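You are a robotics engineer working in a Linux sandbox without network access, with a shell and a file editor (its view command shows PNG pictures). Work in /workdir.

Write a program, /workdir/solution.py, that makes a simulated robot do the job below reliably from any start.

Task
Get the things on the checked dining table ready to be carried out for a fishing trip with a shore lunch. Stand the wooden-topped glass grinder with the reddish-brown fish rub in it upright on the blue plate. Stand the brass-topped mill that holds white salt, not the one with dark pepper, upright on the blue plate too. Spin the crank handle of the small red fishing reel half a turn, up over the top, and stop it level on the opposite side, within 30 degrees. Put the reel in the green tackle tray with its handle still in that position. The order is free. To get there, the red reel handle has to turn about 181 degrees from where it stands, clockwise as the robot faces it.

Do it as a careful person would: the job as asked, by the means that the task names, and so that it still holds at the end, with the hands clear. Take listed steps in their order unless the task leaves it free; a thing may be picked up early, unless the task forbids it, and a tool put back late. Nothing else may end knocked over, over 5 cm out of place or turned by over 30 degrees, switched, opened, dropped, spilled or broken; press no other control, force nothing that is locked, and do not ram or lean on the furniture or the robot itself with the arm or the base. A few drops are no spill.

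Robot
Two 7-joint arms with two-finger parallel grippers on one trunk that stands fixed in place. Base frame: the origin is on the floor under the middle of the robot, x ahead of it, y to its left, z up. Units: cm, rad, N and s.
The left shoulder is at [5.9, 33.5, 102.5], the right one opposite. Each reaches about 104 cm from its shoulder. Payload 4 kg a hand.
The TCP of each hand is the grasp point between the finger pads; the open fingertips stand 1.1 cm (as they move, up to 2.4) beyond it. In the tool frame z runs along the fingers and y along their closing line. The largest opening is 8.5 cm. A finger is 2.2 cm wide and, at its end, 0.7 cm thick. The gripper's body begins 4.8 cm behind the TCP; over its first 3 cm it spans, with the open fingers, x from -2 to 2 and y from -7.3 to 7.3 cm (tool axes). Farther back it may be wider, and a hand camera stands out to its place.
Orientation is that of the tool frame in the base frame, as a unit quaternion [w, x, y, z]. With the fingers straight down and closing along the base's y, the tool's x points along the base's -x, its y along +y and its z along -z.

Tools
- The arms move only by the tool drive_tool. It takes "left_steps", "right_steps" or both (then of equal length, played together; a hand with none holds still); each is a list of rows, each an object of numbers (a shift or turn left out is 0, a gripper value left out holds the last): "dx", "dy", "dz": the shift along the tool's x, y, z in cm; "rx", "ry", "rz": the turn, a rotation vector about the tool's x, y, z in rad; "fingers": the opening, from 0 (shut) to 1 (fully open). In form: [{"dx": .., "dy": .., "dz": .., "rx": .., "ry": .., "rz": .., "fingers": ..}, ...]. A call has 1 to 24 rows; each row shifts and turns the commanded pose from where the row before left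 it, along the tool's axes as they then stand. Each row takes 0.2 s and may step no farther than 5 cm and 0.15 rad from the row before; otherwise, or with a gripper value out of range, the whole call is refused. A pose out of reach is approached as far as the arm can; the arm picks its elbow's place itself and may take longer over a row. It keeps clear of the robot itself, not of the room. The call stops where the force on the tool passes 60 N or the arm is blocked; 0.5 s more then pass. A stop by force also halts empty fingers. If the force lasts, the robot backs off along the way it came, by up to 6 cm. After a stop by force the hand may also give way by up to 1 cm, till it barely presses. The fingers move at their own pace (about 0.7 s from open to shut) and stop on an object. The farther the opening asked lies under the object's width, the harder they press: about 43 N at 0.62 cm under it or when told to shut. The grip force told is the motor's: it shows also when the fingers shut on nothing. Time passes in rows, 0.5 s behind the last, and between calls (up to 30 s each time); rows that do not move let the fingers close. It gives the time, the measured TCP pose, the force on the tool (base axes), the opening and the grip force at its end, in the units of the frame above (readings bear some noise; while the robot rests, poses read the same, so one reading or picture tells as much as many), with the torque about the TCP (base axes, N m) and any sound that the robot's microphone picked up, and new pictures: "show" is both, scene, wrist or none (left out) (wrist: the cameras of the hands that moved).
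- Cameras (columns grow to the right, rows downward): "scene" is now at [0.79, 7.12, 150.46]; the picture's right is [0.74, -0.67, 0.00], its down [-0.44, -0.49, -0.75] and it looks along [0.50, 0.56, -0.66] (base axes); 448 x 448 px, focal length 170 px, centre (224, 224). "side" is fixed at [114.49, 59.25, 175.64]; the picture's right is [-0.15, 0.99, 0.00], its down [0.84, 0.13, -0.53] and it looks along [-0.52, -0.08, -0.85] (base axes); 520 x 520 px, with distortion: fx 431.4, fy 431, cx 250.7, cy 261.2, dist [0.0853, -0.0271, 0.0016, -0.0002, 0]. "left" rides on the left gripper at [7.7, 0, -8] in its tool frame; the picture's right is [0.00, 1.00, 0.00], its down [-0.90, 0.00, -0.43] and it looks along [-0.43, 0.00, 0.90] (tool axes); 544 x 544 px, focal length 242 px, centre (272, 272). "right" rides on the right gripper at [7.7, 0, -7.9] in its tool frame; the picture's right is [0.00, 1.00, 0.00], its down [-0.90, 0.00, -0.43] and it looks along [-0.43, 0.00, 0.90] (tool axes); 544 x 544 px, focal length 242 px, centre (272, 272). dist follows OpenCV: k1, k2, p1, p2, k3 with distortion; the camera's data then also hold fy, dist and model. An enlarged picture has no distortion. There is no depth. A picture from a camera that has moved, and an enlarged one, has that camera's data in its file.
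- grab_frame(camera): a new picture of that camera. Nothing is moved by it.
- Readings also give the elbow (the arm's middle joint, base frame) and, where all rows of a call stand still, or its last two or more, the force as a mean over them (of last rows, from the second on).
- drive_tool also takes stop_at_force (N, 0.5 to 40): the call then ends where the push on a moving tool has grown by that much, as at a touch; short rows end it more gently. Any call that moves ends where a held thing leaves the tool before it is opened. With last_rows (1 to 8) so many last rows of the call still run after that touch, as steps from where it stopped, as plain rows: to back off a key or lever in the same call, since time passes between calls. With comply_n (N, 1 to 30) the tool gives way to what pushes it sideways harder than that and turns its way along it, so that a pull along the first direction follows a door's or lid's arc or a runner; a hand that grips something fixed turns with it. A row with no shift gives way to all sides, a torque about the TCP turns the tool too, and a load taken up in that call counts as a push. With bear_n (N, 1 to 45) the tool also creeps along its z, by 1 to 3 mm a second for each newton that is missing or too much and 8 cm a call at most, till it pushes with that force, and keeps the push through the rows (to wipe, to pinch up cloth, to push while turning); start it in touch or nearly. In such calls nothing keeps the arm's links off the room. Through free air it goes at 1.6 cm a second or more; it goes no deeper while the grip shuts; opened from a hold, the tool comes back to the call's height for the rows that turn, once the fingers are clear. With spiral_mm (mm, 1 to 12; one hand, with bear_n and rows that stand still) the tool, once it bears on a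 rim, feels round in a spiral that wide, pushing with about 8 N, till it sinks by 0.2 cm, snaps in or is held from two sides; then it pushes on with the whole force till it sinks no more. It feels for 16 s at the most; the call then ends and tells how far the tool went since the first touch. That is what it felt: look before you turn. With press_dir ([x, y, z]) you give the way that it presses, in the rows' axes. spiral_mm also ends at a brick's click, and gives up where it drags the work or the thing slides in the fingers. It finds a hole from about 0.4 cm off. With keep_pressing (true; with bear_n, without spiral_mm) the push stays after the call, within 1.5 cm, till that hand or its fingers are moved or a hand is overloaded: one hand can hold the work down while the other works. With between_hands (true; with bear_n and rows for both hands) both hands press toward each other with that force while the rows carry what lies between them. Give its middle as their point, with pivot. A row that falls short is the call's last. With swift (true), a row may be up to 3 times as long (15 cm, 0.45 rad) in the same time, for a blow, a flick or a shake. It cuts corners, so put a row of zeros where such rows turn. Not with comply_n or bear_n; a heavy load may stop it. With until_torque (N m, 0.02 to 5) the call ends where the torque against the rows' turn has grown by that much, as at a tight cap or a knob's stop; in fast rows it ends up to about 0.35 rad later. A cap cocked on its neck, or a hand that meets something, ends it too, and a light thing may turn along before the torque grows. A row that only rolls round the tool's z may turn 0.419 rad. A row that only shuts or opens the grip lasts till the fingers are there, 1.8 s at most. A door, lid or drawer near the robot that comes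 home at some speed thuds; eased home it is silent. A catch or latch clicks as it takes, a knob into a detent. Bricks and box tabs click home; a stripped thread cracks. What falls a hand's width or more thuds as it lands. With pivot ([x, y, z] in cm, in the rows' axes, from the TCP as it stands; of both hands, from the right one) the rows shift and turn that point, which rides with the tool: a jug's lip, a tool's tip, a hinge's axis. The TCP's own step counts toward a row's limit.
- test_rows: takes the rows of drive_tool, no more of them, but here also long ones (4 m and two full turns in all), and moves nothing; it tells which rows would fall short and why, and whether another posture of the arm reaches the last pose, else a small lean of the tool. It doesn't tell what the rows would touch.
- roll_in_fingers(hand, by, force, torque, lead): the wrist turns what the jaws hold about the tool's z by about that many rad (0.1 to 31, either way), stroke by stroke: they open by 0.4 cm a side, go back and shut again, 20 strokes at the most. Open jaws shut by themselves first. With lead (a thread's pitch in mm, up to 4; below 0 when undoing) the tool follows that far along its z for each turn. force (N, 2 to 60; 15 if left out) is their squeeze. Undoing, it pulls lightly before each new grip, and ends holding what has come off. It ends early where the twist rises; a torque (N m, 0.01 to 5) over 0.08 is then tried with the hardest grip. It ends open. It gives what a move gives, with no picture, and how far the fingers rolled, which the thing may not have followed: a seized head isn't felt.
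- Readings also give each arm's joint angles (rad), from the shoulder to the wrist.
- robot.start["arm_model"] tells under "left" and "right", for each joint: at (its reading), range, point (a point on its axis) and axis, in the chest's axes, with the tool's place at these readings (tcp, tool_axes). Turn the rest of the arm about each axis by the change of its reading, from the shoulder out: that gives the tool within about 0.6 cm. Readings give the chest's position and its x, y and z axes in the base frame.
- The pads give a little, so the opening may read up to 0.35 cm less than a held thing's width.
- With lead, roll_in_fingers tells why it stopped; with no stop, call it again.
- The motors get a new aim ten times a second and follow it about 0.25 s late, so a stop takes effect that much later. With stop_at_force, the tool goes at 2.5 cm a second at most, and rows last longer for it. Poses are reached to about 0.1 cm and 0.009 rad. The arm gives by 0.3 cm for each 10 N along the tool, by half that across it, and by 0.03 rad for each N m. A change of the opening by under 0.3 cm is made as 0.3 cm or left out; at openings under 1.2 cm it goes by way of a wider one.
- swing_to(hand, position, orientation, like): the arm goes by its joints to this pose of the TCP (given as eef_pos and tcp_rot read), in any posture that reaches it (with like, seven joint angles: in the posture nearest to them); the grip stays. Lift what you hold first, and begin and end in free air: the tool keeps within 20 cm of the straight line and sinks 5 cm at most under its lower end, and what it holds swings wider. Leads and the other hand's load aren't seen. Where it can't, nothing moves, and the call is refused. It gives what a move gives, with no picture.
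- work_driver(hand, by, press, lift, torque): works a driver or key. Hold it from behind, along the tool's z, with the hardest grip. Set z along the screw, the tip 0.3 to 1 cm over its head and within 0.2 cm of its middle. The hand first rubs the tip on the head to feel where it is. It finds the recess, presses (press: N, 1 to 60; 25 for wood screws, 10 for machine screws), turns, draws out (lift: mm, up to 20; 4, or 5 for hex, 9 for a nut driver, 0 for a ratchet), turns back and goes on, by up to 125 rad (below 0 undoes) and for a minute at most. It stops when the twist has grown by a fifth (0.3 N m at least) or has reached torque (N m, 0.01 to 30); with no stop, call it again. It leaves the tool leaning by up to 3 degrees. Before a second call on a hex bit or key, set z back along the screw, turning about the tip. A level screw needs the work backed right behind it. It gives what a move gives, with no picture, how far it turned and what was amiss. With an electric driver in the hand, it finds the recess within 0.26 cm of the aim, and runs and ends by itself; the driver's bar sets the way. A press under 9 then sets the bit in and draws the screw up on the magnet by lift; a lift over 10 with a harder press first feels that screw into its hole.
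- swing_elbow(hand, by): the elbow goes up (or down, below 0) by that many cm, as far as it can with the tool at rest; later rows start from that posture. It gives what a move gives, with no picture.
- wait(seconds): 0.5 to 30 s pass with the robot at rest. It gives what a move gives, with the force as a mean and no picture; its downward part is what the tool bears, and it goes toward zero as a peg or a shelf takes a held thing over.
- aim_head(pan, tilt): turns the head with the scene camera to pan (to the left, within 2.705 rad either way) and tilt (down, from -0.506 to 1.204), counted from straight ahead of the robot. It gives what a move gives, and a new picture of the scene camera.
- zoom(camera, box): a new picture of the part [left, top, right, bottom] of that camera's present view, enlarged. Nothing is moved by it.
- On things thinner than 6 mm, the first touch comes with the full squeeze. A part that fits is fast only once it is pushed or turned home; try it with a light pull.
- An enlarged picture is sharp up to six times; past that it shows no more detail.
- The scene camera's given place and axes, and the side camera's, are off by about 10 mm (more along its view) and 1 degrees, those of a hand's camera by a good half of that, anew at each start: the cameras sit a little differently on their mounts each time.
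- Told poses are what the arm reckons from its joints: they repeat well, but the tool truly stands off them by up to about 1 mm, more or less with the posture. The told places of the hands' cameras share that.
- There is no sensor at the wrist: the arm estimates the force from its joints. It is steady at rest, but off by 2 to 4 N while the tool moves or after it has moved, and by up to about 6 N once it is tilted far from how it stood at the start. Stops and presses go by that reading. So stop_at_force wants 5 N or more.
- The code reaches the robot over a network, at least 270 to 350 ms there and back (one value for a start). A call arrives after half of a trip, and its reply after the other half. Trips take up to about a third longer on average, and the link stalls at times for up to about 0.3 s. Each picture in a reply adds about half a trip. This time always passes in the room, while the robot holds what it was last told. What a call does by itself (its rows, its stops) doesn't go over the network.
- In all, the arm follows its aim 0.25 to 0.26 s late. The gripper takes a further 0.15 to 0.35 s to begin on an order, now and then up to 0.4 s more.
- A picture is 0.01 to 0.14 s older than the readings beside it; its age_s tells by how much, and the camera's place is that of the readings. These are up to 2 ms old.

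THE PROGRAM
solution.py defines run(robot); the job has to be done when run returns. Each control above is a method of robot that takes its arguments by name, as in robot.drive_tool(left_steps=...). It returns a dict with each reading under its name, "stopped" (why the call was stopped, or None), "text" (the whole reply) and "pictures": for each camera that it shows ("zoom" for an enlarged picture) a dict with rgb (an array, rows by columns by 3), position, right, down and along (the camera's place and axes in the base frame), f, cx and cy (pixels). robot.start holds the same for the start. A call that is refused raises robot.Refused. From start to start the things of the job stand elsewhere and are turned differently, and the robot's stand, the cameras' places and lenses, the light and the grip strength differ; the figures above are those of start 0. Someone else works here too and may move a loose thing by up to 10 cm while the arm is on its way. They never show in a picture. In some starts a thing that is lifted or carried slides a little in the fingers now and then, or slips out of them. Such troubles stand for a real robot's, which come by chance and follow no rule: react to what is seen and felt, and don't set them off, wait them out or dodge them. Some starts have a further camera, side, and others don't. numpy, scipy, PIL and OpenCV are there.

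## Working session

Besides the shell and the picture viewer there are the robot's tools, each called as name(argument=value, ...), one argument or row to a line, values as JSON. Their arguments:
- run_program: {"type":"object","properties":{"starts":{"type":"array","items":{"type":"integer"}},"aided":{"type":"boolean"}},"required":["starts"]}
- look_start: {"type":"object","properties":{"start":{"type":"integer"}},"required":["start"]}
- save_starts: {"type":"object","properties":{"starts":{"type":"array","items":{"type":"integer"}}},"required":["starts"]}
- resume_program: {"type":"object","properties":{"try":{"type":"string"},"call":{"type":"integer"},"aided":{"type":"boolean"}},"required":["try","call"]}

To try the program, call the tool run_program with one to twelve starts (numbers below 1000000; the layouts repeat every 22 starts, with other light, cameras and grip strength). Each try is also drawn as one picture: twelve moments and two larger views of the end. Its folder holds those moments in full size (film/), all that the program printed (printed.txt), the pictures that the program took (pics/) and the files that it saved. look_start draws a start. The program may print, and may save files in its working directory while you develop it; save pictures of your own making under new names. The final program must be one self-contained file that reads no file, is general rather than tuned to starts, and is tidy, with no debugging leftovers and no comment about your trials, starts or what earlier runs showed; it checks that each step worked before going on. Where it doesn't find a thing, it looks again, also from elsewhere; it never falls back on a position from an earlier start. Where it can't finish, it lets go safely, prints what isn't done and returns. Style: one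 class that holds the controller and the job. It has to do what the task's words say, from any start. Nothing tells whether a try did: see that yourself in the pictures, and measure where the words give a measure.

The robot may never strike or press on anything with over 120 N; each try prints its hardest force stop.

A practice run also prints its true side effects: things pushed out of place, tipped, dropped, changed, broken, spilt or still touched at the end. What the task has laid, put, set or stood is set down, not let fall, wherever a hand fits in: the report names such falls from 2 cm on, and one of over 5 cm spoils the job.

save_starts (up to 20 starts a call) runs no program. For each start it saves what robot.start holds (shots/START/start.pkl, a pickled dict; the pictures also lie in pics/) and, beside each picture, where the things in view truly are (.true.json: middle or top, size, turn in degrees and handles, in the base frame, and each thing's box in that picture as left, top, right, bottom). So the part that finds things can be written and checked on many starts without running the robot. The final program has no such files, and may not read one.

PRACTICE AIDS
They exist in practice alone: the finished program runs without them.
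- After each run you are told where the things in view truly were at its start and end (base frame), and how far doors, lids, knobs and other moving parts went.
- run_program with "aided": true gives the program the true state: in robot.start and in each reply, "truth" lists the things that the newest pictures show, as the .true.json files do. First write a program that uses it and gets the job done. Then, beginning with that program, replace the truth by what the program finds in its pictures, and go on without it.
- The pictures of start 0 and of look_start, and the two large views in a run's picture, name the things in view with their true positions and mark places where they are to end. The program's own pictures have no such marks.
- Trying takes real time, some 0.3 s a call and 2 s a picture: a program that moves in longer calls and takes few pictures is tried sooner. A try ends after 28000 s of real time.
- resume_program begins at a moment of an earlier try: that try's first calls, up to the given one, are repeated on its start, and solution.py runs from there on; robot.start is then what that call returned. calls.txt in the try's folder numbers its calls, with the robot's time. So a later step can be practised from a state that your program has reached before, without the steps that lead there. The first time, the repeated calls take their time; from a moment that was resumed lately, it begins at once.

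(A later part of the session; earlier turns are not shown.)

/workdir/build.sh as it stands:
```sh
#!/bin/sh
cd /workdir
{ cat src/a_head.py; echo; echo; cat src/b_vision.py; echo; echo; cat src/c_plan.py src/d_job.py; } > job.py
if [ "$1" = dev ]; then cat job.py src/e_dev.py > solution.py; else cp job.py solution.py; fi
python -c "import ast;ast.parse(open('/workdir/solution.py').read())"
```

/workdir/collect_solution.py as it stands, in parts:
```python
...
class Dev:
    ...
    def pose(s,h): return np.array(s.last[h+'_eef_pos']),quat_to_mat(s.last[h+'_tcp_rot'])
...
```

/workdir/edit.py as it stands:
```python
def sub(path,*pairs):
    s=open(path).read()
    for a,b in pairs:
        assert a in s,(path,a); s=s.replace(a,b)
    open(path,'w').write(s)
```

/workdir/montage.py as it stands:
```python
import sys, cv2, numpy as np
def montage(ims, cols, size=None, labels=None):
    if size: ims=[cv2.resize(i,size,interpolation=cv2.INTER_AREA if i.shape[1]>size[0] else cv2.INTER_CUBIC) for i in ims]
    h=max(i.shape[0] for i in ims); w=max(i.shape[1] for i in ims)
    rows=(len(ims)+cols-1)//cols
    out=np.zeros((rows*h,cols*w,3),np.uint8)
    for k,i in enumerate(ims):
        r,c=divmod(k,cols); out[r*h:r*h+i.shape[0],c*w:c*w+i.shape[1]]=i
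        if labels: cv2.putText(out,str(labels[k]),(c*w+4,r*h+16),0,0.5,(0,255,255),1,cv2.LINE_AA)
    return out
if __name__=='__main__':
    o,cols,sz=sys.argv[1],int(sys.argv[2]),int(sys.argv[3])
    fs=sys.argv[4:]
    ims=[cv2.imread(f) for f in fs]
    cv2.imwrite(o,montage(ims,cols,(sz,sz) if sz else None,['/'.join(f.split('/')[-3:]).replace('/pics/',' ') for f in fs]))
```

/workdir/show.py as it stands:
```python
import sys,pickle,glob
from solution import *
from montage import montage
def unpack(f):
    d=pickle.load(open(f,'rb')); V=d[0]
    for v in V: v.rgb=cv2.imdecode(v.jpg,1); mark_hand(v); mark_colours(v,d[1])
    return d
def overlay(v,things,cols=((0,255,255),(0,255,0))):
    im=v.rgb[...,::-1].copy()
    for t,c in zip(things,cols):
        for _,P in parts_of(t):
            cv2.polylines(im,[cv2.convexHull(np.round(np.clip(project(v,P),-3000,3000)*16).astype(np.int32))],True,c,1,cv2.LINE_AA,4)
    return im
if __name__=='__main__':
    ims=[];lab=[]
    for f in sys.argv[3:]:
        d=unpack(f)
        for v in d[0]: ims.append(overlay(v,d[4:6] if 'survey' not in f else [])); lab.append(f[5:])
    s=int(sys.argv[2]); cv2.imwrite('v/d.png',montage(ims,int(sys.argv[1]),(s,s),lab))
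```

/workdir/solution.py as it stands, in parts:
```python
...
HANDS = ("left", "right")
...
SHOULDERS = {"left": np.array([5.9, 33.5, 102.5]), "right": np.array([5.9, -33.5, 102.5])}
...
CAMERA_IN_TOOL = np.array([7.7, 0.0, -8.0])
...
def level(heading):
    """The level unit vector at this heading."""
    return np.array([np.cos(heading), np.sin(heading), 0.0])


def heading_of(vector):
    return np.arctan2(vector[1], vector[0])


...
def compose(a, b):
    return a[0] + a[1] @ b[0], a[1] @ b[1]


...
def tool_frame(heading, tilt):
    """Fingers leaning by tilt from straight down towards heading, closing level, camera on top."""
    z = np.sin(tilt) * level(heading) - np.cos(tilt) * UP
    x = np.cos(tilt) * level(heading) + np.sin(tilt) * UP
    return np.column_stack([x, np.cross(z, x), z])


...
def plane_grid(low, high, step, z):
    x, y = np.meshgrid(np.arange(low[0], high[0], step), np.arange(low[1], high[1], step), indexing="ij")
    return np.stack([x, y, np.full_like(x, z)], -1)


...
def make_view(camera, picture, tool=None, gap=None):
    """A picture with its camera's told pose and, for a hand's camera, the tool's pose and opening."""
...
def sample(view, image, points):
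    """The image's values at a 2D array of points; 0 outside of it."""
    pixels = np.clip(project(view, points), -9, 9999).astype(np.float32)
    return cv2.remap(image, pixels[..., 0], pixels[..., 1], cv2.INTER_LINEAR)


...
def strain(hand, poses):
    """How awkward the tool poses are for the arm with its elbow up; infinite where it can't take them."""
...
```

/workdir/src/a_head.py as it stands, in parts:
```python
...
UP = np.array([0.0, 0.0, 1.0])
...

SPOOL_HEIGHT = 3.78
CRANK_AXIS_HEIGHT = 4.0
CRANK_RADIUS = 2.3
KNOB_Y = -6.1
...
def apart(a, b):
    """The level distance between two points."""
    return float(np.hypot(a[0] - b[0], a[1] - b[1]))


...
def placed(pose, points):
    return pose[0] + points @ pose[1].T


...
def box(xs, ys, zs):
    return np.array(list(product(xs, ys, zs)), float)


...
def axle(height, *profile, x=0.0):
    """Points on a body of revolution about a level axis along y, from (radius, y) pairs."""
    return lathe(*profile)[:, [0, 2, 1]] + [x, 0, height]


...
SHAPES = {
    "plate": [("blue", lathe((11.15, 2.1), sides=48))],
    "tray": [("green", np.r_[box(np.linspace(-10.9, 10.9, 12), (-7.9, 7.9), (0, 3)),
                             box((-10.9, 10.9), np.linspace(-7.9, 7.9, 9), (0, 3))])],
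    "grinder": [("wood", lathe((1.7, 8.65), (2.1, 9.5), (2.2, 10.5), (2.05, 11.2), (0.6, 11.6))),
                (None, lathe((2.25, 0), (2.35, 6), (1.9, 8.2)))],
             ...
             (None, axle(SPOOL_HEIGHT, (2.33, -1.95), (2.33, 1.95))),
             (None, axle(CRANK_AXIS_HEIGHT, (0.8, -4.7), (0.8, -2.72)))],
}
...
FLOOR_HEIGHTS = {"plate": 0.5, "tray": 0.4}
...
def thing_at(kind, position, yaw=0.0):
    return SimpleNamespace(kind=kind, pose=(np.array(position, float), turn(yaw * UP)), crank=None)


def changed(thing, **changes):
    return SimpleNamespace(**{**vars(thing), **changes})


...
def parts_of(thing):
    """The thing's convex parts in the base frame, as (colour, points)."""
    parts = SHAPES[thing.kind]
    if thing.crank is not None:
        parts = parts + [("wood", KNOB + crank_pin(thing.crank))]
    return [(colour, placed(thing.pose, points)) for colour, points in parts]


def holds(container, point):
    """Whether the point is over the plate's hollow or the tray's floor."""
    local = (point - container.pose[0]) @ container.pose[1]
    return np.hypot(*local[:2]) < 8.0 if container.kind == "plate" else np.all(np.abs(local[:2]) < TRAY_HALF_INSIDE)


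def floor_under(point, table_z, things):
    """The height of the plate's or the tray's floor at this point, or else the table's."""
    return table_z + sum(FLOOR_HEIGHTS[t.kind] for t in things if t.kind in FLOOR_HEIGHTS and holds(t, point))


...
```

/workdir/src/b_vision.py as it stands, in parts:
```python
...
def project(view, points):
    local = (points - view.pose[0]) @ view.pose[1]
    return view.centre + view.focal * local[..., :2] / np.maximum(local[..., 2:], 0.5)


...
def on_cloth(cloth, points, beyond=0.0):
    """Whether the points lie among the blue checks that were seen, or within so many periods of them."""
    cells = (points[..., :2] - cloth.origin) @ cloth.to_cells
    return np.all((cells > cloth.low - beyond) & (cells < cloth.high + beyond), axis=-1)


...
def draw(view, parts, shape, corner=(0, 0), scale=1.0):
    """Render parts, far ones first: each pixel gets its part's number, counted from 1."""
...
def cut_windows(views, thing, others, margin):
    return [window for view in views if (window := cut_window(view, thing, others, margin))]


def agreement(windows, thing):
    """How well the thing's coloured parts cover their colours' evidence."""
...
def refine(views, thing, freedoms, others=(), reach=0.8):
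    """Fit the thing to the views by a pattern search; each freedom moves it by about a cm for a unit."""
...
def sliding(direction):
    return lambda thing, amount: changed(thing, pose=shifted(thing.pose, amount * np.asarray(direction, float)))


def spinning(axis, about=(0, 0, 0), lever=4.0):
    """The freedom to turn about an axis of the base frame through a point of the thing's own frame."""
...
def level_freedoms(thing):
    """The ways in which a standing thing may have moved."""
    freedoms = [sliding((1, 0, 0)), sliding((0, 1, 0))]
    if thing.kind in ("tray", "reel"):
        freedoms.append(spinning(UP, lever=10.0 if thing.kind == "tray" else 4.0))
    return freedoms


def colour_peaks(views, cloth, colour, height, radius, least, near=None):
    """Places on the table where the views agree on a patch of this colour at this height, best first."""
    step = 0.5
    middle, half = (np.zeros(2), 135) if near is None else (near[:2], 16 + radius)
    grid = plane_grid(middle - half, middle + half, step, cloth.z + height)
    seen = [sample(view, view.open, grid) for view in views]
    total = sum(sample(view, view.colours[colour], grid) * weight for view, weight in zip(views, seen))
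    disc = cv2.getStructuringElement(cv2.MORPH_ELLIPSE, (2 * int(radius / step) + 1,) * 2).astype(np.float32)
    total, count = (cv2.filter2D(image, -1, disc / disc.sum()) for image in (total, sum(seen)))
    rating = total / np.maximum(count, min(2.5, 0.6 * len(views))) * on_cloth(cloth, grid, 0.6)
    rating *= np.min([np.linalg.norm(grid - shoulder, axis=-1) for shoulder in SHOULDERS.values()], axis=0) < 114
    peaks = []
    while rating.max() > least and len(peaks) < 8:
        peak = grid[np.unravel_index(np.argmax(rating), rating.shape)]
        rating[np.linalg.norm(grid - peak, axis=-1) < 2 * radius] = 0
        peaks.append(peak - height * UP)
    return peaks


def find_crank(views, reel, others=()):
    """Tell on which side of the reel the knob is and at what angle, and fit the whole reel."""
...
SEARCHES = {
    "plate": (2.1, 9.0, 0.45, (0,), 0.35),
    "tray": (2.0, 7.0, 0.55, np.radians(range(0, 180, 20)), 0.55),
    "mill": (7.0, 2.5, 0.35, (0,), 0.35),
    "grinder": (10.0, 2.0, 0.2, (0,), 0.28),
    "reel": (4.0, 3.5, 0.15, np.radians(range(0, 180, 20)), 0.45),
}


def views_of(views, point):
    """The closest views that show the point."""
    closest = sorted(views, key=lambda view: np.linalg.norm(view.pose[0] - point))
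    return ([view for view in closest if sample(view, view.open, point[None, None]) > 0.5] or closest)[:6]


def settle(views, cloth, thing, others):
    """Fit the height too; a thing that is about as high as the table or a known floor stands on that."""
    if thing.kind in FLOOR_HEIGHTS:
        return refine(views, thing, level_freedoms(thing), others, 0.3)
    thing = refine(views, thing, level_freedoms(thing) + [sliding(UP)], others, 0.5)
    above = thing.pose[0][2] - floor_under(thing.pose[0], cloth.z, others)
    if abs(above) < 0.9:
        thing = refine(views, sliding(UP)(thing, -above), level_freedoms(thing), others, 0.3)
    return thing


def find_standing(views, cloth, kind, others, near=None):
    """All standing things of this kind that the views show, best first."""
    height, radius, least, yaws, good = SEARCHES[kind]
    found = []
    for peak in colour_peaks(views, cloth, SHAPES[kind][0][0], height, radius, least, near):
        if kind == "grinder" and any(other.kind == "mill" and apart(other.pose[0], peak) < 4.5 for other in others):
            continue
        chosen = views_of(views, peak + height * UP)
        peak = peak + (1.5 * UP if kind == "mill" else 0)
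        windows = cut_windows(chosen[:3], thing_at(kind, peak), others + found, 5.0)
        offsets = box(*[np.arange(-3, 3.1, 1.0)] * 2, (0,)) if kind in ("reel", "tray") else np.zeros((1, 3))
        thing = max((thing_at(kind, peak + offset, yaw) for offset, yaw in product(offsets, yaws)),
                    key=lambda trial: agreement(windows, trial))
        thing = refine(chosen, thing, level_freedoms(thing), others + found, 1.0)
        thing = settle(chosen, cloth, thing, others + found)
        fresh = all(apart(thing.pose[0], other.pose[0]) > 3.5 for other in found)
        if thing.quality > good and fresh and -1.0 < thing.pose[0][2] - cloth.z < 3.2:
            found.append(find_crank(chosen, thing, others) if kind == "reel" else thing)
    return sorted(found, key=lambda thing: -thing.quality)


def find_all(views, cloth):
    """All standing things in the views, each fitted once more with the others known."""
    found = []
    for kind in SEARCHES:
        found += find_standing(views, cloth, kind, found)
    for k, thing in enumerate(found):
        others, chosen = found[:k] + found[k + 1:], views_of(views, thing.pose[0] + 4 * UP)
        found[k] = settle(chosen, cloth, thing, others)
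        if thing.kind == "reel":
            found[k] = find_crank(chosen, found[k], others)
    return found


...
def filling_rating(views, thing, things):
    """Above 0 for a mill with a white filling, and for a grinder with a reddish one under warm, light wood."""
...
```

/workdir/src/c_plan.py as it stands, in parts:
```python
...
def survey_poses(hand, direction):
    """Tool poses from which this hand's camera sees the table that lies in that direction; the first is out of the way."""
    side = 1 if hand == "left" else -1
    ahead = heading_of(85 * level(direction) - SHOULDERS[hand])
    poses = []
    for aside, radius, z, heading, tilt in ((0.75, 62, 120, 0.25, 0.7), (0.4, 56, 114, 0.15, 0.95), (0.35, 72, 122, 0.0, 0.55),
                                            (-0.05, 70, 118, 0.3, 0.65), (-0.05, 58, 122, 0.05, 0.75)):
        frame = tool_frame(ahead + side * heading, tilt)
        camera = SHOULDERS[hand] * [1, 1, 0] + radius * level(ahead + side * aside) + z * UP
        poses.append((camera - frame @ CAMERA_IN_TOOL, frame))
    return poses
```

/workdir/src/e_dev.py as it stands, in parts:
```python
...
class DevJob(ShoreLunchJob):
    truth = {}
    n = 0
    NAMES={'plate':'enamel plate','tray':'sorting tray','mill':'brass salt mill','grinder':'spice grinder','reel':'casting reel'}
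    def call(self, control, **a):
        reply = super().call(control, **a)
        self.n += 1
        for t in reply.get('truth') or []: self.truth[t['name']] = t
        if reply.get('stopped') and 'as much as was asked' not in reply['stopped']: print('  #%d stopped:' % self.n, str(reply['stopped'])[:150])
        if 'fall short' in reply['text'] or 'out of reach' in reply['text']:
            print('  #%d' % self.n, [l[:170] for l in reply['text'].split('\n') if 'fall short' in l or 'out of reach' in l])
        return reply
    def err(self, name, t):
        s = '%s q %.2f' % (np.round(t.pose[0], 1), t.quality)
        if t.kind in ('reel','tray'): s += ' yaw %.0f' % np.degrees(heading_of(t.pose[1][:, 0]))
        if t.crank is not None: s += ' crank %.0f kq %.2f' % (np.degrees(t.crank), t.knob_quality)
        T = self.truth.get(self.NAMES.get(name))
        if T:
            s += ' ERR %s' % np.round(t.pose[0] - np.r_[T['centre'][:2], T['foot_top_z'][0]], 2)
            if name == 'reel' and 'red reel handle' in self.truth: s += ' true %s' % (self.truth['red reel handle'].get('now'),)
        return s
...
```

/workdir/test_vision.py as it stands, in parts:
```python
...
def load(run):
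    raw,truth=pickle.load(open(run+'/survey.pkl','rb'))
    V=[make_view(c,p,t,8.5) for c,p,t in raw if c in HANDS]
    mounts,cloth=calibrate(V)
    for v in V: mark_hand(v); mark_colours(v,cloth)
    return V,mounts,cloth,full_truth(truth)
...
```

```bash
cd /workdir; cat > dbg4.py <<'EOF'
import sys
from show import *
NAMES=DevJob.NAMES
for f,kind in [a.split(':') for a in sys.argv[1:]]:
    V,cloth,things,truth=unpack(f)[:4]
    T=truth[NAMES[kind]]; p=np.r_[T['centre'][:2],cloth.z]
    height, radius, least, yaws, good = SEARCHES[kind]
    pk=colour_peaks(V,cloth,SHAPES[kind][0][0],height,radius,0.02,near=p)
    def val(least):
        return any(apart(q,p)<4 for q in colour_peaks(V,cloth,SHAPES[kind][0][0],height,radius,least,near=p))
    lv=max([l for l in np.arange(0.02,0.8,0.02) if val(l)],default=0)
    ch=views_of(V,p+height*UP)
    t=thing_at(kind,p,np.radians(T['yaw']))
    oth=[o for o in things.values() if o.kind!=kind]
    print(f,kind,p,'peak',round(lv,2),'on_cloth',on_cloth(cloth,p,0.6),'views',len(ch),'q alone %.2f'%refine(ch,t,level_freedoms(t),[],0.5).quality,'q others %.2f'%refine(ch,t,level_freedoms(t),oth,0.5).quality)
EOF
python dbg4.py runs/015_start0/232_survey.pkl:plate runs/015_start4/200_survey.pkl:plate runs/015_start2/210_survey.pkl:plate runs/015_start9/248_survey.pkl:plate runs/015_start9/248_survey.pkl:reel runs/015_start1/177_survey.pkl:reel runs/015_start13/172_survey.pkl:reel runs/015_start14/286_survey.pkl:reel runs/015_start0/232_survey.pkl:grinder; python show.py 5 300 runs/015_start1/177_survey.pkl
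```

```text
runs/015_start0/232_survey.pkl plate [21.         89.9        76.03707536] peak 0 on_cloth True views 2 q alone 0.33 q others 0.50
runs/015_start4/200_survey.pkl plate [31.8        83.3        76.01766727] peak 0 on_cloth True views 6 q alone 0.26 q others 0.47
runs/015_start2/210_survey.pkl plate [81.1       44.6       75.9382262] peak 0.56 on_cloth True views 6 q alone 0.36 q others 0.57
runs/015_start9/248_survey.pkl plate [69.5        49.9        75.97503588] peak 0.54 on_cloth True views 6 q alone 0.33 q others 0.58
runs/015_start9/248_survey.pkl reel [ 64.9        -58.5         75.97503588] peak 0.1 on_cloth True views 1 q alone 0.72 q others 0.72
runs/015_start1/177_survey.pkl reel [ 63.2        -70.          75.95970547] peak 0 on_cloth True views 6 q alone 0.80 q others 0.80
runs/015_start13/172_survey.pkl reel [ 72.5        -59.1         75.90449187] peak 0.08 on_cloth True views 1 q alone 0.67 q others 0.67
runs/015_start14/286_survey.pkl reel [ 65.3        -61.1         76.02272662] peak 0.16 on_cloth True views 2 q alone 0.64 q others 0.64
runs/015_start0/232_survey.pkl grinder [22.         93.5        76.03707536] peak 0.2 on_cloth True views 1 q alone 0.86 q others 0.86
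```

View /workdir/v/d.png

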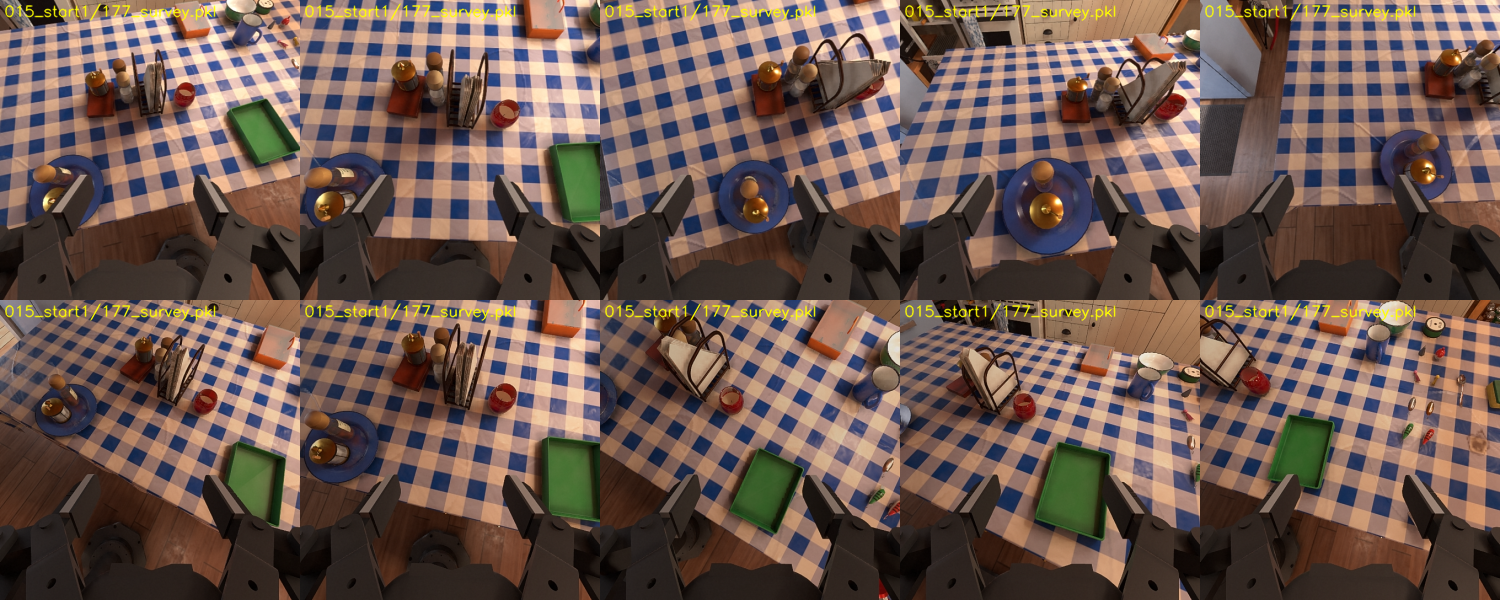

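```bash
cd /workdir; cat > dbg5.py <<'EOF'
import glob
from show import *
ims=[];lab=[]
cands=[]
for f in glob.glob('runs/015_start*/*track_reel.pkl'):
    d=pickle.load(open(f,'rb'))
    for k,v in enumerate(d[0]):
        t=d[5]; c=(v.pose[0]-t.pose[0]-4*UP)@t.pose[1]; r=np.linalg.norm(c)
        cands.append((c[1]/r,r,f,k))
cands.sort()
sel=[c for c in cands if c[1]<22]
for c in sel[:3]+sel[-5:]:
    d=pickle.load(open(c[2],'rb')); v=d[0][c[3]]; im=cv2.imdecode(v.jpg,1)[...,::-1]
    p=project(v,d[5].pose[0]+3.8*UP); h=int(242/c[1]*8)
    ims.append(cv2.resize(cv2.getRectSubPix(np.ascontiguousarray(im),(2*h,2*h),tuple(map(float,p))),(350,350),interpolation=cv2.INTER_CUBIC)); lab.append('%.2f %s'%(c[0],c[2][14:24]))
cv2.imwrite('v/d.png',montage(ims,4,(350,350),lab))
EOF
python dbg5.py
```

```text
(no output)
```

View /workdir/v/d.png

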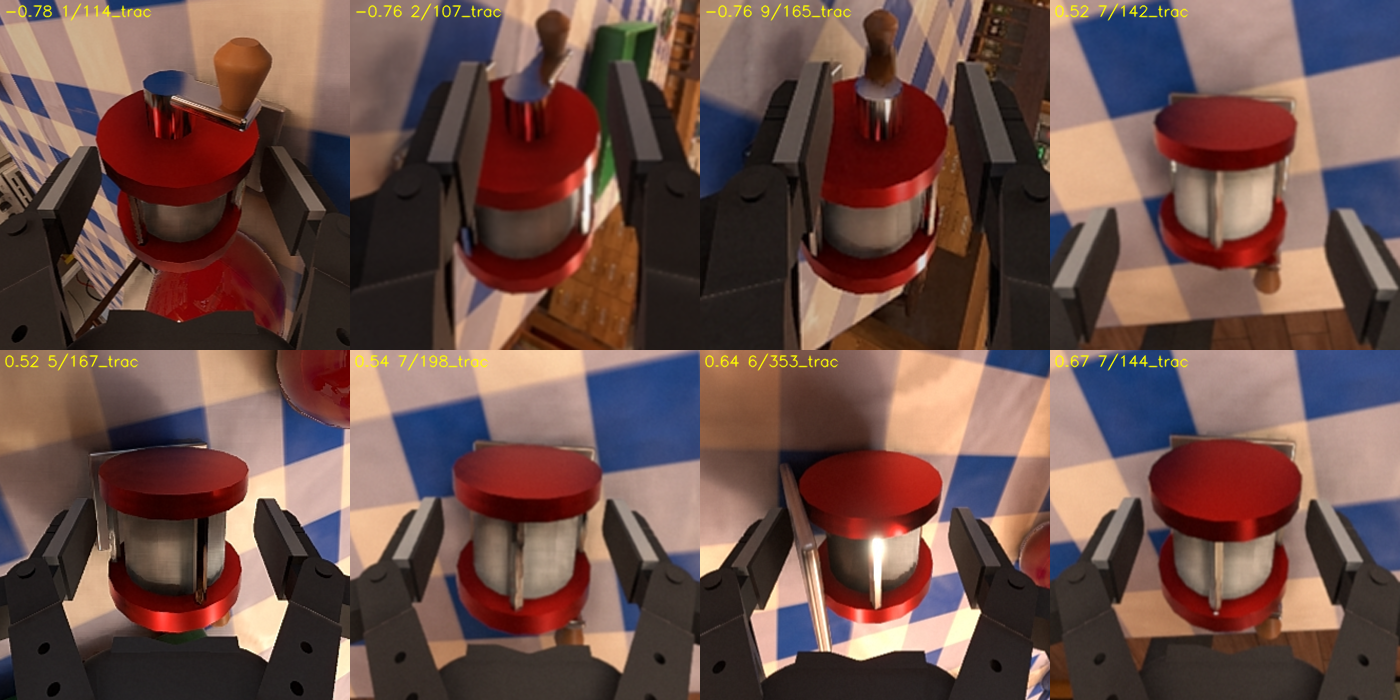

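```bash
cd /workdir; cat > cover.py <<'EOF'
from solution import *
import sys
def fake(hand,pose):
    cam=compose(pose,(CAMERA_IN_TOOL,np.column_stack([[0,1,0],[-0.903,0,-0.43],[-0.43,0,0.903]])))
    return make_view(hand,dict(rgb=np.zeros((544,544,3),np.uint8),f=242,cx=272,cy=272,position=cam[0],right=cam[1][:,0],down=cam[1][:,1],along=cam[1][:,2]),pose,8.5)
def poses(hand,direction,table):
    side = 1 if hand == "left" else -1
    ahead = heading_of(85 * level(direction) - SHOULDERS[hand])
    out=[]
    for aside, radius, z, heading, tilt in table:
        frame = tool_frame(ahead + side * heading, tilt)
        camera = SHOULDERS[hand] * [1, 1, 0] + radius * level(ahead + side * aside) + z * UP
        out.append((camera - frame @ CAMERA_IN_TOOL, frame))
    return out
OLD=((0.75, 62, 120, 0.25, 0.7), (0.4, 56, 114, 0.15, 0.95), (0.35, 72, 122, 0.0, 0.55),(-0.05, 70, 118, 0.3, 0.65), (-0.05, 58, 122, 0.05, 0.75))
NEW=((0.75, 62, 120, 0.25, 0.7),(1.15,70,120,0.75,0.45),(0.85,58,122,1.0,0.6),(0.4, 56, 114, 0.45, 0.75), (0.35, 72, 122, 0.0, 0.55),(-0.05, 70, 118, 0.3, 0.65), (-0.05, 56, 120, 0.05, 0.55))
for direction in (0,0.67):
  for table in (NEW,):
    grid=plane_grid((0,-95),(116,126),7,80)
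    P=[(h,p) for h in HANDS for p in poses(h,direction,table)]
    print(direction,[round(float(strain(h,[p])[0]),1) for h,p in P])
    V=[fake(h,p) for h,p in P]
    n=sum((sample(v,v.open,grid)>0.5)&(np.linalg.norm(grid-v.pose[0],axis=-1)<75) for v in V)
    print('    '+' '.join('%3d'%y for y in grid[0,::-1,1]))
    for row,x in zip(n[::-1],grid[::-1,0,0]):
        if direction or x>45: print('%3d '%x+' '.join('%3s'%(k or '.') for k in row[::-1]))
EOF
python cover.py; grep -h "head pan" shots/*/pics/*.json 2>/dev/null | head -2; python - <<'EOF'
import pickle,glob
print(sorted(set(round(pickle.load(open(f,'rb'))['head pan, tilt'][0],2) for f in glob.glob('/workdir/shots/*/start.pkl'))))
EOF
```

```text
0 [0.1, 0.1, 0.0, 0.2, 0.1, 0.0, 0.0, 0.1, 0.1, 0.0, 0.2, 0.1, 0.0, 0.0]
    122 115 108 101  94  87  80  73  66  59  52  45  38  31  24  17  10   3  -4 -11 -18 -25 -32 -39 -46 -53 -60 -67 -74 -81 -88 -95
112   .   .   .   .   1   2   2   3   4   5   4   6   7   6   6   7   7   7   7   6   7   6   6   7   5   4   5   4   3   2   2   1
105   .   .   .   1   2   2   4   4   5   5   5   6   7   7   7   8   9   8   8   9   8   7   7   7   6   5   5   5   4   4   2   2
 98   .   .   .   3   3   3   4   4   5   5   5   6   8   8   8   8   9   9   9   9   8   8   8   7   6   5   5   5   4   4   3   3
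 91   .   1   2   2   3   3   4   5   5   5   5   7   8   8   9   8   9   9   9   8   8   9   8   8   8   5   5   5   5   4   3   3
 84   1   2   2   2   3   3   3   5   5   5   5   9   8   8   9   8   8   9   9   8   8   9   8   8   7   5   5   5   5   3   3   3
 77   1   2   2   2   3   3   3   4   4   4   4   8   8   8   8   9   8   9   9   8   9   8   8   8   6   4   4   4   4   3   3   3
 70   1   2   2   2   3   3   3   3   4   4   4   7   8   7   6   7   8   8   8   8   7   7   7   9   7   4   4   4   2   3   3   3
 63   1   2   2   2   2   2   2   2   4   4   5   5   6   6   6   3   5   7   7   5   3   6   6   5   5   5   4   4   2   2   2   2
 56   1   2   2   2   2   2   2   2   3   2   2   4   3   3   3   4   5   5   5   4   4   3   3   4   3   2   2   4   2   2   2   2
 49   1   1   2   2   2   2   2   2   3   2   2   3   2   3   4   2   2   4   3   2   2   4   3   2   2   2   2   3   2   2   2   2
0.67 [0.1, 0.1, 0.0, 0.2, 0.1, 0.0, 0.0, 0.1, 0.1, 0.0, 0.2, 0.1, 0.0, 0.0]
    122 115 108 101  94  87  80  73  66  59  52  45  38  31  24  17  10   3  -4 -11 -18 -25 -32 -39 -46 -53 -60 -67 -74 -81 -88 -95
112   .   1   1   2   2   3   3   3   4   3   3   4   3   3   4   4   4   4   5   4   4   4   3   3   2   2   2   1   1   1   .   .
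105   1   1   1   3   3   4   4   4   4   4   3   4   5   5   6   6   5   5   5   5   4   4   3   3   3   2   2   2   1   1   .   .
 98   1   1   3   4   5   5   5   5   4   5   5   6   6   6   7   7   5   5   5   5   5   5   3   3   3   2   2   2   2   1   .   .
 91   1   3   4   5   5   5   5   5   6   6   6   6   7   7   7   8   7   5   5   5   5   4   4   3   3   3   2   2   2   1   1   .
 84   3   5   5   6   5   5   5   6   6   7   7   7   7   6   6   7   7   6   5   5   4   4   4   3   2   2   2   2   2   1   1   .
 77   4   5   5   6   6   6   6   6   7   7   8   7   7   6   6   7   7   6   5   4   4   4   3   2   2   2   2   2   2   1   1   .
 70   5   5   4   6   6   6   7   7   8   8   8   8   8   7   6   7   7   6   7   5   4   4   4   2   2   2   2   1   2   1   1   .
 63   5   5   5   5   6   7   7   7   6   5   7   6   7   7   5   6   6   7   7   5   5   3   2   3   2   2   2   1   1   .   .   .
 56   5   5   5   5   6   8   7   6   7   5   6   6   6   5   5   6   5   4   3   4   4   2   2   2   1   1   2   2   .   .   .   .
 49   5   5   5   5   4   7   7   5   5   5   4   4   5   5   5   5   2   4   2   3   3   2   1   2   1   1   1   1   .   .   .   .
 42   4   5   4   4   4   7   6   5   4   5   4   4   4   5   4   3   3   4   2   2   1   1   1   2   1   1   .   .   .   .   .   .
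 35   3   4   4   4   4   5   4   6   4   3   3   4   3   3   4   2   2   1   1   1   .   .   .   .   .   .   .   .   .   .   .   .
 28   3   3   3   3   4   2   2   3   4   2   2   2   1   3   3   2   1   1   1   1   .   .   .   .   .   .   .   .   .   .   .   .
 21   3   3   2   2   3   2   2   2   2   2   2   1   1   1   3   .   1   1   1   .   .   .   .   .   .   .   .   .   .   .   .   .
 14   3   2   2   2   2   1   2   2   1   1   2   1   1   1   .   .   1   1   .   .   .   .   .   .   .   .   .   .   .   .   .   .
  7   2   2   2   2   2   1   1   1   .   .   .   1   1   1   .   .   .   .   .   .   .   .   .   .   .   .   .   .   .   .   .   .
  0   2   2   2   2   2   1   1   1   .   .   .   .   1   1   .   .   .   .   .   .   .   .   .   .   .   .   .   .   .   .   .   .
[-0.25, -0.24, -0.19, -0.18, -0.16, -0.15, -0.13, -0.1, -0.09, -0.04, -0.03, -0.01, 0.01, 0.04, 0.08, 0.09, 0.1, 0.11, 0.12, 0.13, 0.14, 0.15, 0.17, 0.19, 0.84, 0.85, 1.0, 1.04]
```

```bash
cd /workdir; cat > /tmp/e2.py <<'EOF'
from edit import sub
sub('src/a_head.py',
('''             (None, axle(CRANK_AXIS_HEIGHT, (0.8, -4.7), (0.8, -2.72)))],''',
 '''             (None, axle(CRANK_AXIS_HEIGHT, (0.8, -4.7), (0.8, -2.72))),
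             (None, box((-3.3, 3.3), (-2.8, 2.8), (0, 0.3)))],'''),
('SPOOL_HEIGHT = 3.78\n','SPOOL_HEIGHT = 3.78\nTIPPED_ROLL = 1.67                  # a reel that has fallen over lies on its discs, rolled this far\n'),
('''def holds(container, point):''','''def lowest(thing):
    """The height of the thing's lowest point."""
    return min(points[:, 2].min() for _, points in parts_of(thing))


def upright(thing):
    return thing.pose[1][2, 2] > 0.95


def holds(container, point):'''))
sub('src/b_vision.py',
('''freedoms.append(spinning(UP, lever=10.0 if thing.kind == "tray" else 4.0))''','''freedoms.append(spinning(UP, SPOOL_HEIGHT * UP, lever=10.0 if thing.kind == "tray" else 4.0))'''))
sub('src/c_plan.py',
('''    for aside, radius, z, heading, tilt in ((0.75, 62, 120, 0.25, 0.7), (0.4, 56, 114, 0.15, 0.95), (0.35, 72, 122, 0.0, 0.55),
                                            (-0.05, 70, 118, 0.3, 0.65), (-0.05, 58, 122, 0.05, 0.75)):
''','''    for aside, radius, z, heading, tilt in (
            (0.75, 62, 120, 0.25, 0.7), (1.15, 70, 120, 0.75, 0.45), (0.85, 58, 122, 1.0, 0.6), (0.4, 56, 114, 0.3, 0.85),
            (0.35, 72, 122, 0.0, 0.55), (-0.05, 70, 118, 0.3, 0.65), (-0.05, 57, 121, 0.05, 0.6)):
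'''))
EOF
python /tmp/e2.py; ./build.sh dev; cat > dbg6.py <<'EOF'
import sys,glob
from show import *
for f in sys.argv[1:]:
    V,cloth,things,truth=unpack(f)[:4]
    if 'reel' not in things: continue
    t=changed(things['reel'],crank=None); oth=[o for n,o in things.items() if n!='reel']
    ch=views_of(V,t.pose[0]+4*UP); floor=floor_under(t.pose[0],cloth.z,oth)
    H=[]
    for roll in (0,TIPPED_ROLL,-TIPPED_ROLL):
        h=spinning(t.pose[1][:,1],SPOOL_HEIGHT*UP,1.0)(t,roll); h=sliding(UP)(h,floor-lowest(h))
        H.append(refine(ch,h,level_freedoms(h),oth,0.5))
    W=cut_windows(ch,t,oth,2.5); s=np.array([agreement(W,h) for h in H])
    print(f[5:],len(ch),np.round(s/s.max(),2),[round(h.quality,2) for h in H],'true z',truth['casting reel']['foot_top_z'], np.round(H[np.argmax(s)].pose[0],1))
EOF
python dbg6.py runs/015_start6/*survey.pkl runs/015_start{0,2,5,7,10,12,14,9,13}/024_survey.pkl runs/015_start{2,5}/210_survey.pkl runs/015_start12/207_survey.pkl runs/015_start14/286_survey.pkl
```

```text
015_start6/024_survey.pkl 6 [1.   0.76 0.77] [np.float64(0.73), np.float64(0.58), np.float64(0.59)] true z [76.0, 82.7] [67.8  2.2 76. ]
015_start6/186_survey.pkl 6 [0.65 1.   0.95] [np.float64(0.47), np.float64(0.66), np.float64(0.62)] true z [75.2, 83.0] [67.8  0.3 79.3]
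015_start6/218_survey.pkl 6 [0.63 1.   0.96] [np.float64(0.45), np.float64(0.65), np.float64(0.61)] true z [75.2, 83.0] [68.8  0.6 79.3]
015_start6/250_survey.pkl 6 [0.69 1.   0.94] [np.float64(0.5), np.float64(0.68), np.float64(0.64)] true z [75.6, 82.6] [69.6  0.5 79.3]
015_start6/282_survey.pkl 6 [0.68 1.   0.94] [np.float64(0.5), np.float64(0.69), np.float64(0.63)] true z [75.6, 82.6] [70.4  0.7 79.3]
015_start6/314_survey.pkl 6 [0.7  1.   0.94] [np.float64(0.5), np.float64(0.68), np.float64(0.62)] true z [75.6, 82.6] [71.1  0.7 79.3]
015_start6/346_survey.pkl 6 [0.65 1.   0.93] [np.float64(0.48), np.float64(0.68), np.float64(0.62)] true z [75.6, 82.6] [71.6  0.8 79.3]
015_start6/378_survey.pkl 6 [0.63 1.   0.93] [np.float64(0.47), np.float64(0.68), np.float64(0.62)] true z [75.6, 82.6] [72.5  0.8 79.3]
015_start0/024_survey.pkl 6 [1.   0.59 0.64] [np.float64(0.68), np.float64(0.45), np.float64(0.49)] true z [76.0, 82.7] [59.  52.8 76. ]
015_start2/024_survey.pkl 6 [1.   0.76 0.79] [np.float64(0.68), np.float64(0.57), np.float64(0.57)] true z [76.0, 82.7] [70.1  0.8 75.9]
015_start5/024_survey.pkl 6 [1.   0.57 0.69] [np.float64(0.69), np.float64(0.48), np.float64(0.52)] true z [76.0, 82.7] [ 83.  -11.3  76. ]
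015_start7/024_survey.pkl 6 [1.   0.58 0.73] [np.float64(0.7), np.float64(0.48), np.float64(0.54)] true z [76.0, 82.7] [ 68.6 -33.7  75.9]
015_start10/024_survey.pkl 3 [1.   0.82 0.74] [np.float64(0.74), np.float64(0.63), np.float64(0.64)] true z [76.0, 82.8] [ 57.5 -27.1  76. ]
015_start12/024_survey.pkl 3 [1.   0.74 0.7 ] [np.float64(0.66), np.float64(0.53), np.float64(0.53)] true z [76.0, 82.7] [ 59.9 -12.8  75.9]
015_start14/024_survey.pkl 6 [1.   0.82 0.85] [np.float64(0.71), np.float64(0.64), np.float64(0.63)] true z [76.0, 82.7] [ 85.5 -13.8  76. ]
015_start9/024_survey.pkl 6 [1.   0.78 0.68] [np.float64(0.71), np.float64(0.59), np.float64(0.57)] true z [76.0, 82.7] [ 85.4 -16.5  76. ]
015_start13/024_survey.pkl 6 [1.   0.49 0.67] [np.float64(0.74), np.float64(0.48), np.float64(0.53)] true z [76.0, 82.7] [ 91.6 -15.9  75.9]
015_start2/210_survey.pkl 6 [1.   0.74 0.52] [np.float64(0.52), np.float64(0.41), np.float64(0.35)] true z [76.4, 83.1] [ 71.7 -31.2  76.3]
015_start5/210_survey.pkl 6 [1.   0.59 0.75] [np.float64(0.61), np.float64(0.45), np.float64(0.48)] true z [76.4, 83.1] [ 73.2 -28.4  76.4]
015_start12/207_survey.pkl 6 [1.   0.65 0.55] [np.float64(0.48), np.float64(0.36), np.float64(0.35)] true z [76.4, 83.1] [ 93.6 -23.9  76.3]
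015_start14/286_survey.pkl 2 [1.   0.96 0.66] [np.float64(0.65), np.float64(0.61), np.float64(0.52)] true z [76.0, 82.7] [ 65.4 -61.   76. ]
```

```bash
cd /workdir; cat > /tmp/e3.py <<'EOF'
from edit import sub
sub('src/b_vision.py',
('''def colour_peaks(views, cloth, colour, height, radius, least, near=None):
    """Places on the table where the views agree on a patch of this colour at this height, best first."""
    step = 0.5
    middle, half = (np.zeros(2), 135) if near is None else (near[:2], 16 + radius)
    grid = plane_grid(middle - half, middle + half, step, cloth.z + height)
    seen = [sample(view, view.open, grid) for view in views]
''','''def colour_peaks(views, cloth, kind, covering, near=None):
    """Places on the table where the views agree on a patch of the kind's colour, best first."""
    step, colour, (height, radius, least) = 0.5, SHAPES[kind][0][0], SEARCHES[kind][:3]
    middle, half = (np.zeros(2), 135) if near is None else (near[:2], 16 + radius)
    grid = plane_grid(middle - half, middle + half, step, cloth.z + height)
    seen = [sample(view, view.open * (draw(view, covering, view.open.shape) == 0), grid) for view in views]
'''),
('rating = total / np.maximum(count, min(2.5, 0.6 * len(views)))','rating = total / np.maximum(count, min(1.6, 0.6 * len(views)))'),
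('''    "plate": (2.1, 9.0, 0.45, (0,), 0.35),
    "tray": (2.0, 7.0, 0.55, np.radians(range(0, 180, 20)), 0.55),
    "mill": (7.0, 2.5, 0.35, (0,), 0.35),
    "grinder": (10.0, 2.0, 0.2, (0,), 0.28),
    "reel": (4.0, 3.5, 0.15, np.radians(range(0, 180, 20)), 0.45),
''','''    "mill": (7.0, 2.5, 0.35, (0,), 0.35),
    "grinder": (10.0, 2.0, 0.2, (0,), 0.28),
    "plate": (2.1, 9.0, 0.45, (0,), 0.35),
    "tray": (2.0, 7.0, 0.5, np.radians(range(0, 180, 20)), 0.5),
    "reel": (4.0, 3.5, 0.13, np.radians(range(0, 180, 20)), 0.42),
'''),
('''def settle(views, cloth, thing, others):
    """Fit the height too; a thing that is about as high as the table or a known floor stands on that."""
    if thing.kind in FLOOR_HEIGHTS:
        return refine(views, thing, level_freedoms(thing), others, 0.3)
    thing = refine(views, thing, level_freedoms(thing) + [sliding(UP)], others, 0.5)
    above = thing.pose[0][2] - floor_under(thing.pose[0], cloth.z, others)
    if abs(above) < 0.9:
        thing = refine(views, sliding(UP)(thing, -above), level_freedoms(thing), others, 0.3)
    return thing
''','''def resting(views, cloth, thing, others):
    """The thing fitted as it rests on the table, or on the floor of the plate or the tray."""
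    thing = sliding(UP)(thing, floor_under(thing.pose[0], cloth.z, others) - lowest(thing))
    return refine(views, thing, level_freedoms(thing), others, 0.5)


def settle(views, cloth, thing, others):
    """Tell how the thing rests: a reel on its foot or rolled over, a mill or grinder on a floor or higher up."""
    if thing.kind in FLOOR_HEIGHTS:
        return refine(views, thing, level_freedoms(thing), others, 0.3)
    if thing.kind == "reel":
        rolling = spinning(thing.pose[1][:, 1], SPOOL_HEIGHT * UP, lever=1.0)
        rolls = np.array([0, TIPPED_ROLL, -TIPPED_ROLL]) - np.arctan2(-thing.pose[1][2, 0], thing.pose[1][2, 2])
        windows = cut_windows(views, thing, others, 2.5)
        return max((resting(views, cloth, rolling(thing, roll), others) for roll in rolls),
                   key=lambda trial: agreement(windows, trial) * (1.1 if upright(trial) else 1))
    thing = refine(views, thing, level_freedoms(thing) + [sliding(UP)], others, 0.5)
    raised = abs(lowest(thing) - floor_under(thing.pose[0], cloth.z, others)) > 0.9
    return thing if raised else resting(views, cloth, thing, others)
'''),
('''def find_standing(views, cloth, kind, others, near=None):
    """All standing things of this kind that the views show, best first."""
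    height, radius, least, yaws, good = SEARCHES[kind]
    found = []
    for peak in colour_peaks(views, cloth, SHAPES[kind][0][0], height, radius, least, near):
''','''def find_kind(views, cloth, kind, others, near=None):
    """All things of this kind that the views show, best first."""
    height, _, _, yaws, good = SEARCHES[kind]
    covering = [part for other in others if other.kind not in FLOOR_HEIGHTS for part in parts_of(other)]
    found = []
    for peak in colour_peaks(views, cloth, kind, covering if kind in FLOOR_HEIGHTS else [], near):
'''),
('''offsets = box(*[np.arange(-3, 3.1, 1.0)] * 2, (0,)) if kind in ("reel", "tray") else np.zeros((1, 3))''',
 '''offsets = np.zeros((1, 3)) if kind in ("mill", "grinder") else box(*[np.arange(-3, 3.1, 1.0)] * 2, (0,))'''),
('''        if thing.quality > good and fresh and -1.0 < thing.pose[0][2] - cloth.z < 3.2:
            found.append(find_crank(chosen, thing, others) if kind == "reel" else thing)
''','''        if thing.quality > good and fresh and -1.0 < lowest(thing) - cloth.z < 3.2:
            found.append(thing)
'''),
('"""All standing things in the views','"""All things in the views'),
('found += find_standing(','found += find_kind('),
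('''        others, chosen = found[:k] + found[k + 1:], views_of(views, thing.pose[0] + 4 * UP)''','''        others, chosen = found[:k] + found[k + 1:], views_of(views, placed(thing.pose, 4 * UP))'''),
)
sub('src/d_job.py',('find_standing(','find_kind('))
EOF
python /tmp/e3.py; ./build.sh dev; cat > test_surv.py <<'EOF'
import sys,glob,time
from multiprocessing import Pool
from show import *
NAMES={'plate':['enamel plate'],'tray':['sorting tray'],'mill':['brass salt mill','brass pepper mill'],'grinder':['spice grinder','salt grinder','pepper grinder'],'reel':['casting reel']}
def one(f):
    V,cloth,things,truth=unpack(f)[:4]
    t0=time.time(); found=find_all(V,cloth); s=f[5:]+' %.0fs '%(time.time()-t0)
    for kind in SEARCHES:
        c=[t for t in found if t.kind==kind]
        R=[filling_rating(V,t,found) if kind in('mill','grinder') else t.quality for t in c]
        if not c or max(R)<=0: s+=' | %s MISSING'%kind; continue
        t=c[int(np.argmax(R))]; T=truth[NAMES[kind][0]]
        e=apart(placed(t.pose,3.3*UP),T['centre'])
        s+=' | %s%d e%.1f q%.2f'%(kind[0],len(c),e,t.quality)+(' BAD' if e>0.8 else '')
        if kind in('mill','grinder'): s+=' r%.2f/%.2f'%(max(R),sorted(R+[-1])[-2])
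        if kind=='reel': s+=' c%.0f/%.0f%s'%(np.degrees(t.crank),truth['red reel handle']['now']-89,'' if upright(t) else ' TIPPED')
    return s
if __name__=='__main__':
    with Pool(2) as p:
        for s in p.imap(one,sys.argv[1:]): print(s,flush=True)
EOF
OMP_NUM_THREADS=1 python test_surv.py runs/015_start0/232_survey.pkl runs/015_start4/200_survey.pkl runs/015_start2/210_survey.pkl runs/015_start9/248_survey.pkl runs/015_start13/172_survey.pkl runs/015_start14/286_survey.pkl runs/015_start6/{186,378}_survey.pkl runs/015_start*/024_survey.pkl runs/015_start12/207_survey.pkl runs/015_start10/199_survey.pkl
```

```text
015_start0/232_survey.pkl 10s  | m2 e0.1 q0.76 r0.34/-0.50 | g3 e0.2 q0.84 r0.23/-0.17 | p1 e0.7 q0.56 | t1 e0.2 q0.87 | r1 e0.2 q0.57 c174/181
015_start4/200_survey.pkl 12s  | m2 e0.1 q0.76 r0.48/-0.58 | g3 e0.2 q0.79 r0.11/-0.16 | p1 e0.2 q0.47 | t1 e0.2 q0.86 | r1 e0.1 q0.53 c182/186
015_start2/210_survey.pkl 13s  | m2 e0.2 q0.73 r0.41/-0.46 | g3 e0.2 q0.80 r0.14/-0.20 | p1 e0.2 q0.58 | t1 e0.1 q0.90 | r1 e0.2 q0.52 c186/187
015_start9/248_survey.pkl 11s  | m2 e0.1 q0.79 r0.61/-0.50 | g4 e0.1 q0.79 r0.19/-0.14 | p1 e0.1 q0.59 | t1 e0.1 q0.92 | r1 e0.1 q0.71 c210/211
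015_start13/172_survey.pkl 9s  | m2 e0.1 q0.80 r0.59/-0.50 | g3 e0.1 q0.80 r0.20/-0.16 | p1 e0.1 q0.60 | t1 e0.1 q0.93 | r1 e0.1 q0.66 c-29/-5
015_start14/286_survey.pkl 12s  | m2 e0.1 q0.82 r0.40/-0.56 | g3 e0.2 q0.79 r0.20/-0.09 | p1 e0.1 q0.49 | t1 e0.1 q0.92 | r1 e0.2 q0.64 c197/188
015_start6/186_survey.pkl 13s  | m2 e0.0 q0.78 r0.63/-0.55 | g3 e0.2 q0.81 r0.16/-0.08 | p1 e0.1 q0.60 | t1 e0.2 q0.90 | r1 e0.2 q0.66 c215/206 TIPPED
015_start6/378_survey.pkl 12s  | m2 e0.0 q0.78 r0.63/-0.54 | g3 e0.2 q0.82 r0.16/-0.09 | p1 e0.1 q0.60 | t1 e0.2 q0.90 | r1 e0.1 q0.67 c190/196 TIPPED
015_start0/024_survey.pkl 11s  | m2 e0.2 q0.59 r0.28/-0.42 | g3 e0.2 q0.71 r0.27/-0.17 | p1 e0.7 q0.57 | t1 e0.2 q0.90 | r1 e0.0 q0.68 c0/-0
015_start1/024_survey.pkl 11s  | m2 e0.4 q0.65 r0.29/-0.33 | g3 e0.2 q0.69 r0.20/-0.13 | p1 e0.2 q0.64 | t1 e0.0 q0.93 | r1 e0.1 q0.66 c1/-0
015_start10/024_survey.pkl 10s  | m2 e0.3 q0.65 r0.39/-0.31 | g3 e0.2 q0.74 r0.21/-0.10 | p1 e0.1 q0.66 | t1 e0.3 q0.91 | r1 e0.1 q0.74 c0/1
015_start12/024_survey.pkl 8s  | m2 e0.3 q0.66 r0.31/-0.31 | g3 e0.1 q0.82 r0.20/-0.14 | p1 e0.3 q0.61 | t1 e0.2 q0.92 | r1 e0.1 q0.66 c-2/-0
015_start13/024_survey.pkl 11s  | m2 e0.3 q0.65 r0.27/-0.41 | g3 e0.1 q0.77 r0.21/-0.13 | p1 e0.0 q0.62 | t1 e0.1 q0.93 | r1 e0.1 q0.74 c-7/-0
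015_start14/024_survey.pkl 11s  | m2 e0.3 q0.67 r0.33/-0.31 | g3 e0.2 q0.78 r0.18/-0.07 | p1 e0.1 q0.52 | t1 e0.1 q0.93 | r1 e0.1 q0.71 c-1/-0
015_start2/024_survey.pkl 10s  | m2 e0.4 q0.66 r0.28/-0.29 | g3 e0.2 q0.80 r0.14/-0.17 | p1 e0.2 q0.62 | t1 e0.0 q0.93 | r1 e0.1 q0.68 c-4/-0
015_start4/024_survey.pkl 11s  | m2 e0.1 q0.64 r0.29/-0.41 | g3 e0.1 q0.79 r0.09/-0.15 | p1 e0.2 q0.56 | t1 e0.3 q0.91 | r1 e0.0 q0.75 c-2/-0
015_start5/024_survey.pkl 11s  | m2 e0.3 q0.65 r0.35/-0.26 | g3 e0.2 q0.71 r0.18/-0.11 | p1 e0.0 q0.67 | t1 e0.0 q0.93 | r1 e0.0 q0.69 c2/-0
015_start6/024_survey.pkl 11s  | m2 e0.2 q0.65 r0.29/-0.26 | g3 e0.0 q0.78 r0.21/-0.08 | p1 e0.1 q0.62 | t1 e0.2 q0.89 | r1 e0.1 q0.73 c-5/-0
015_start7/024_survey.pkl 11s  | m2 e0.4 q0.67 r0.28/-0.39 | g3 e0.2 q0.80 r0.18/-0.06 | p1 e0.1 q0.62 | t1 e0.1 q0.92 | r1 e0.1 q0.69 c-0/-0
015_start9/024_survey.pkl 10s  | m2 e0.2 q0.60 r0.33/-0.25 | g4 e0.1 q0.77 r0.18/-0.13 | p1 e0.2 q0.62 | t1 e0.1 q0.91 | r1 e0.1 q0.70 c-2/-0
015_start12/207_survey.pkl 11s  | m2 e0.1 q0.76 r0.61/-0.48 | g3 e0.2 q0.79 r0.15/-0.16 | p1 e0.2 q0.52 | t1 e0.2 q0.88 | r1 e0.1 q0.48 c191/189
015_start10/199_survey.pkl 10s  | m2 e0.1 q0.77 r0.51/-0.48 | g3 e0.1 q0.77 r0.23/-0.12 | p1 e0.1 q0.64 | t1 e0.2 q0.88 | r1 e0.0 q0.53 c179/183
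```

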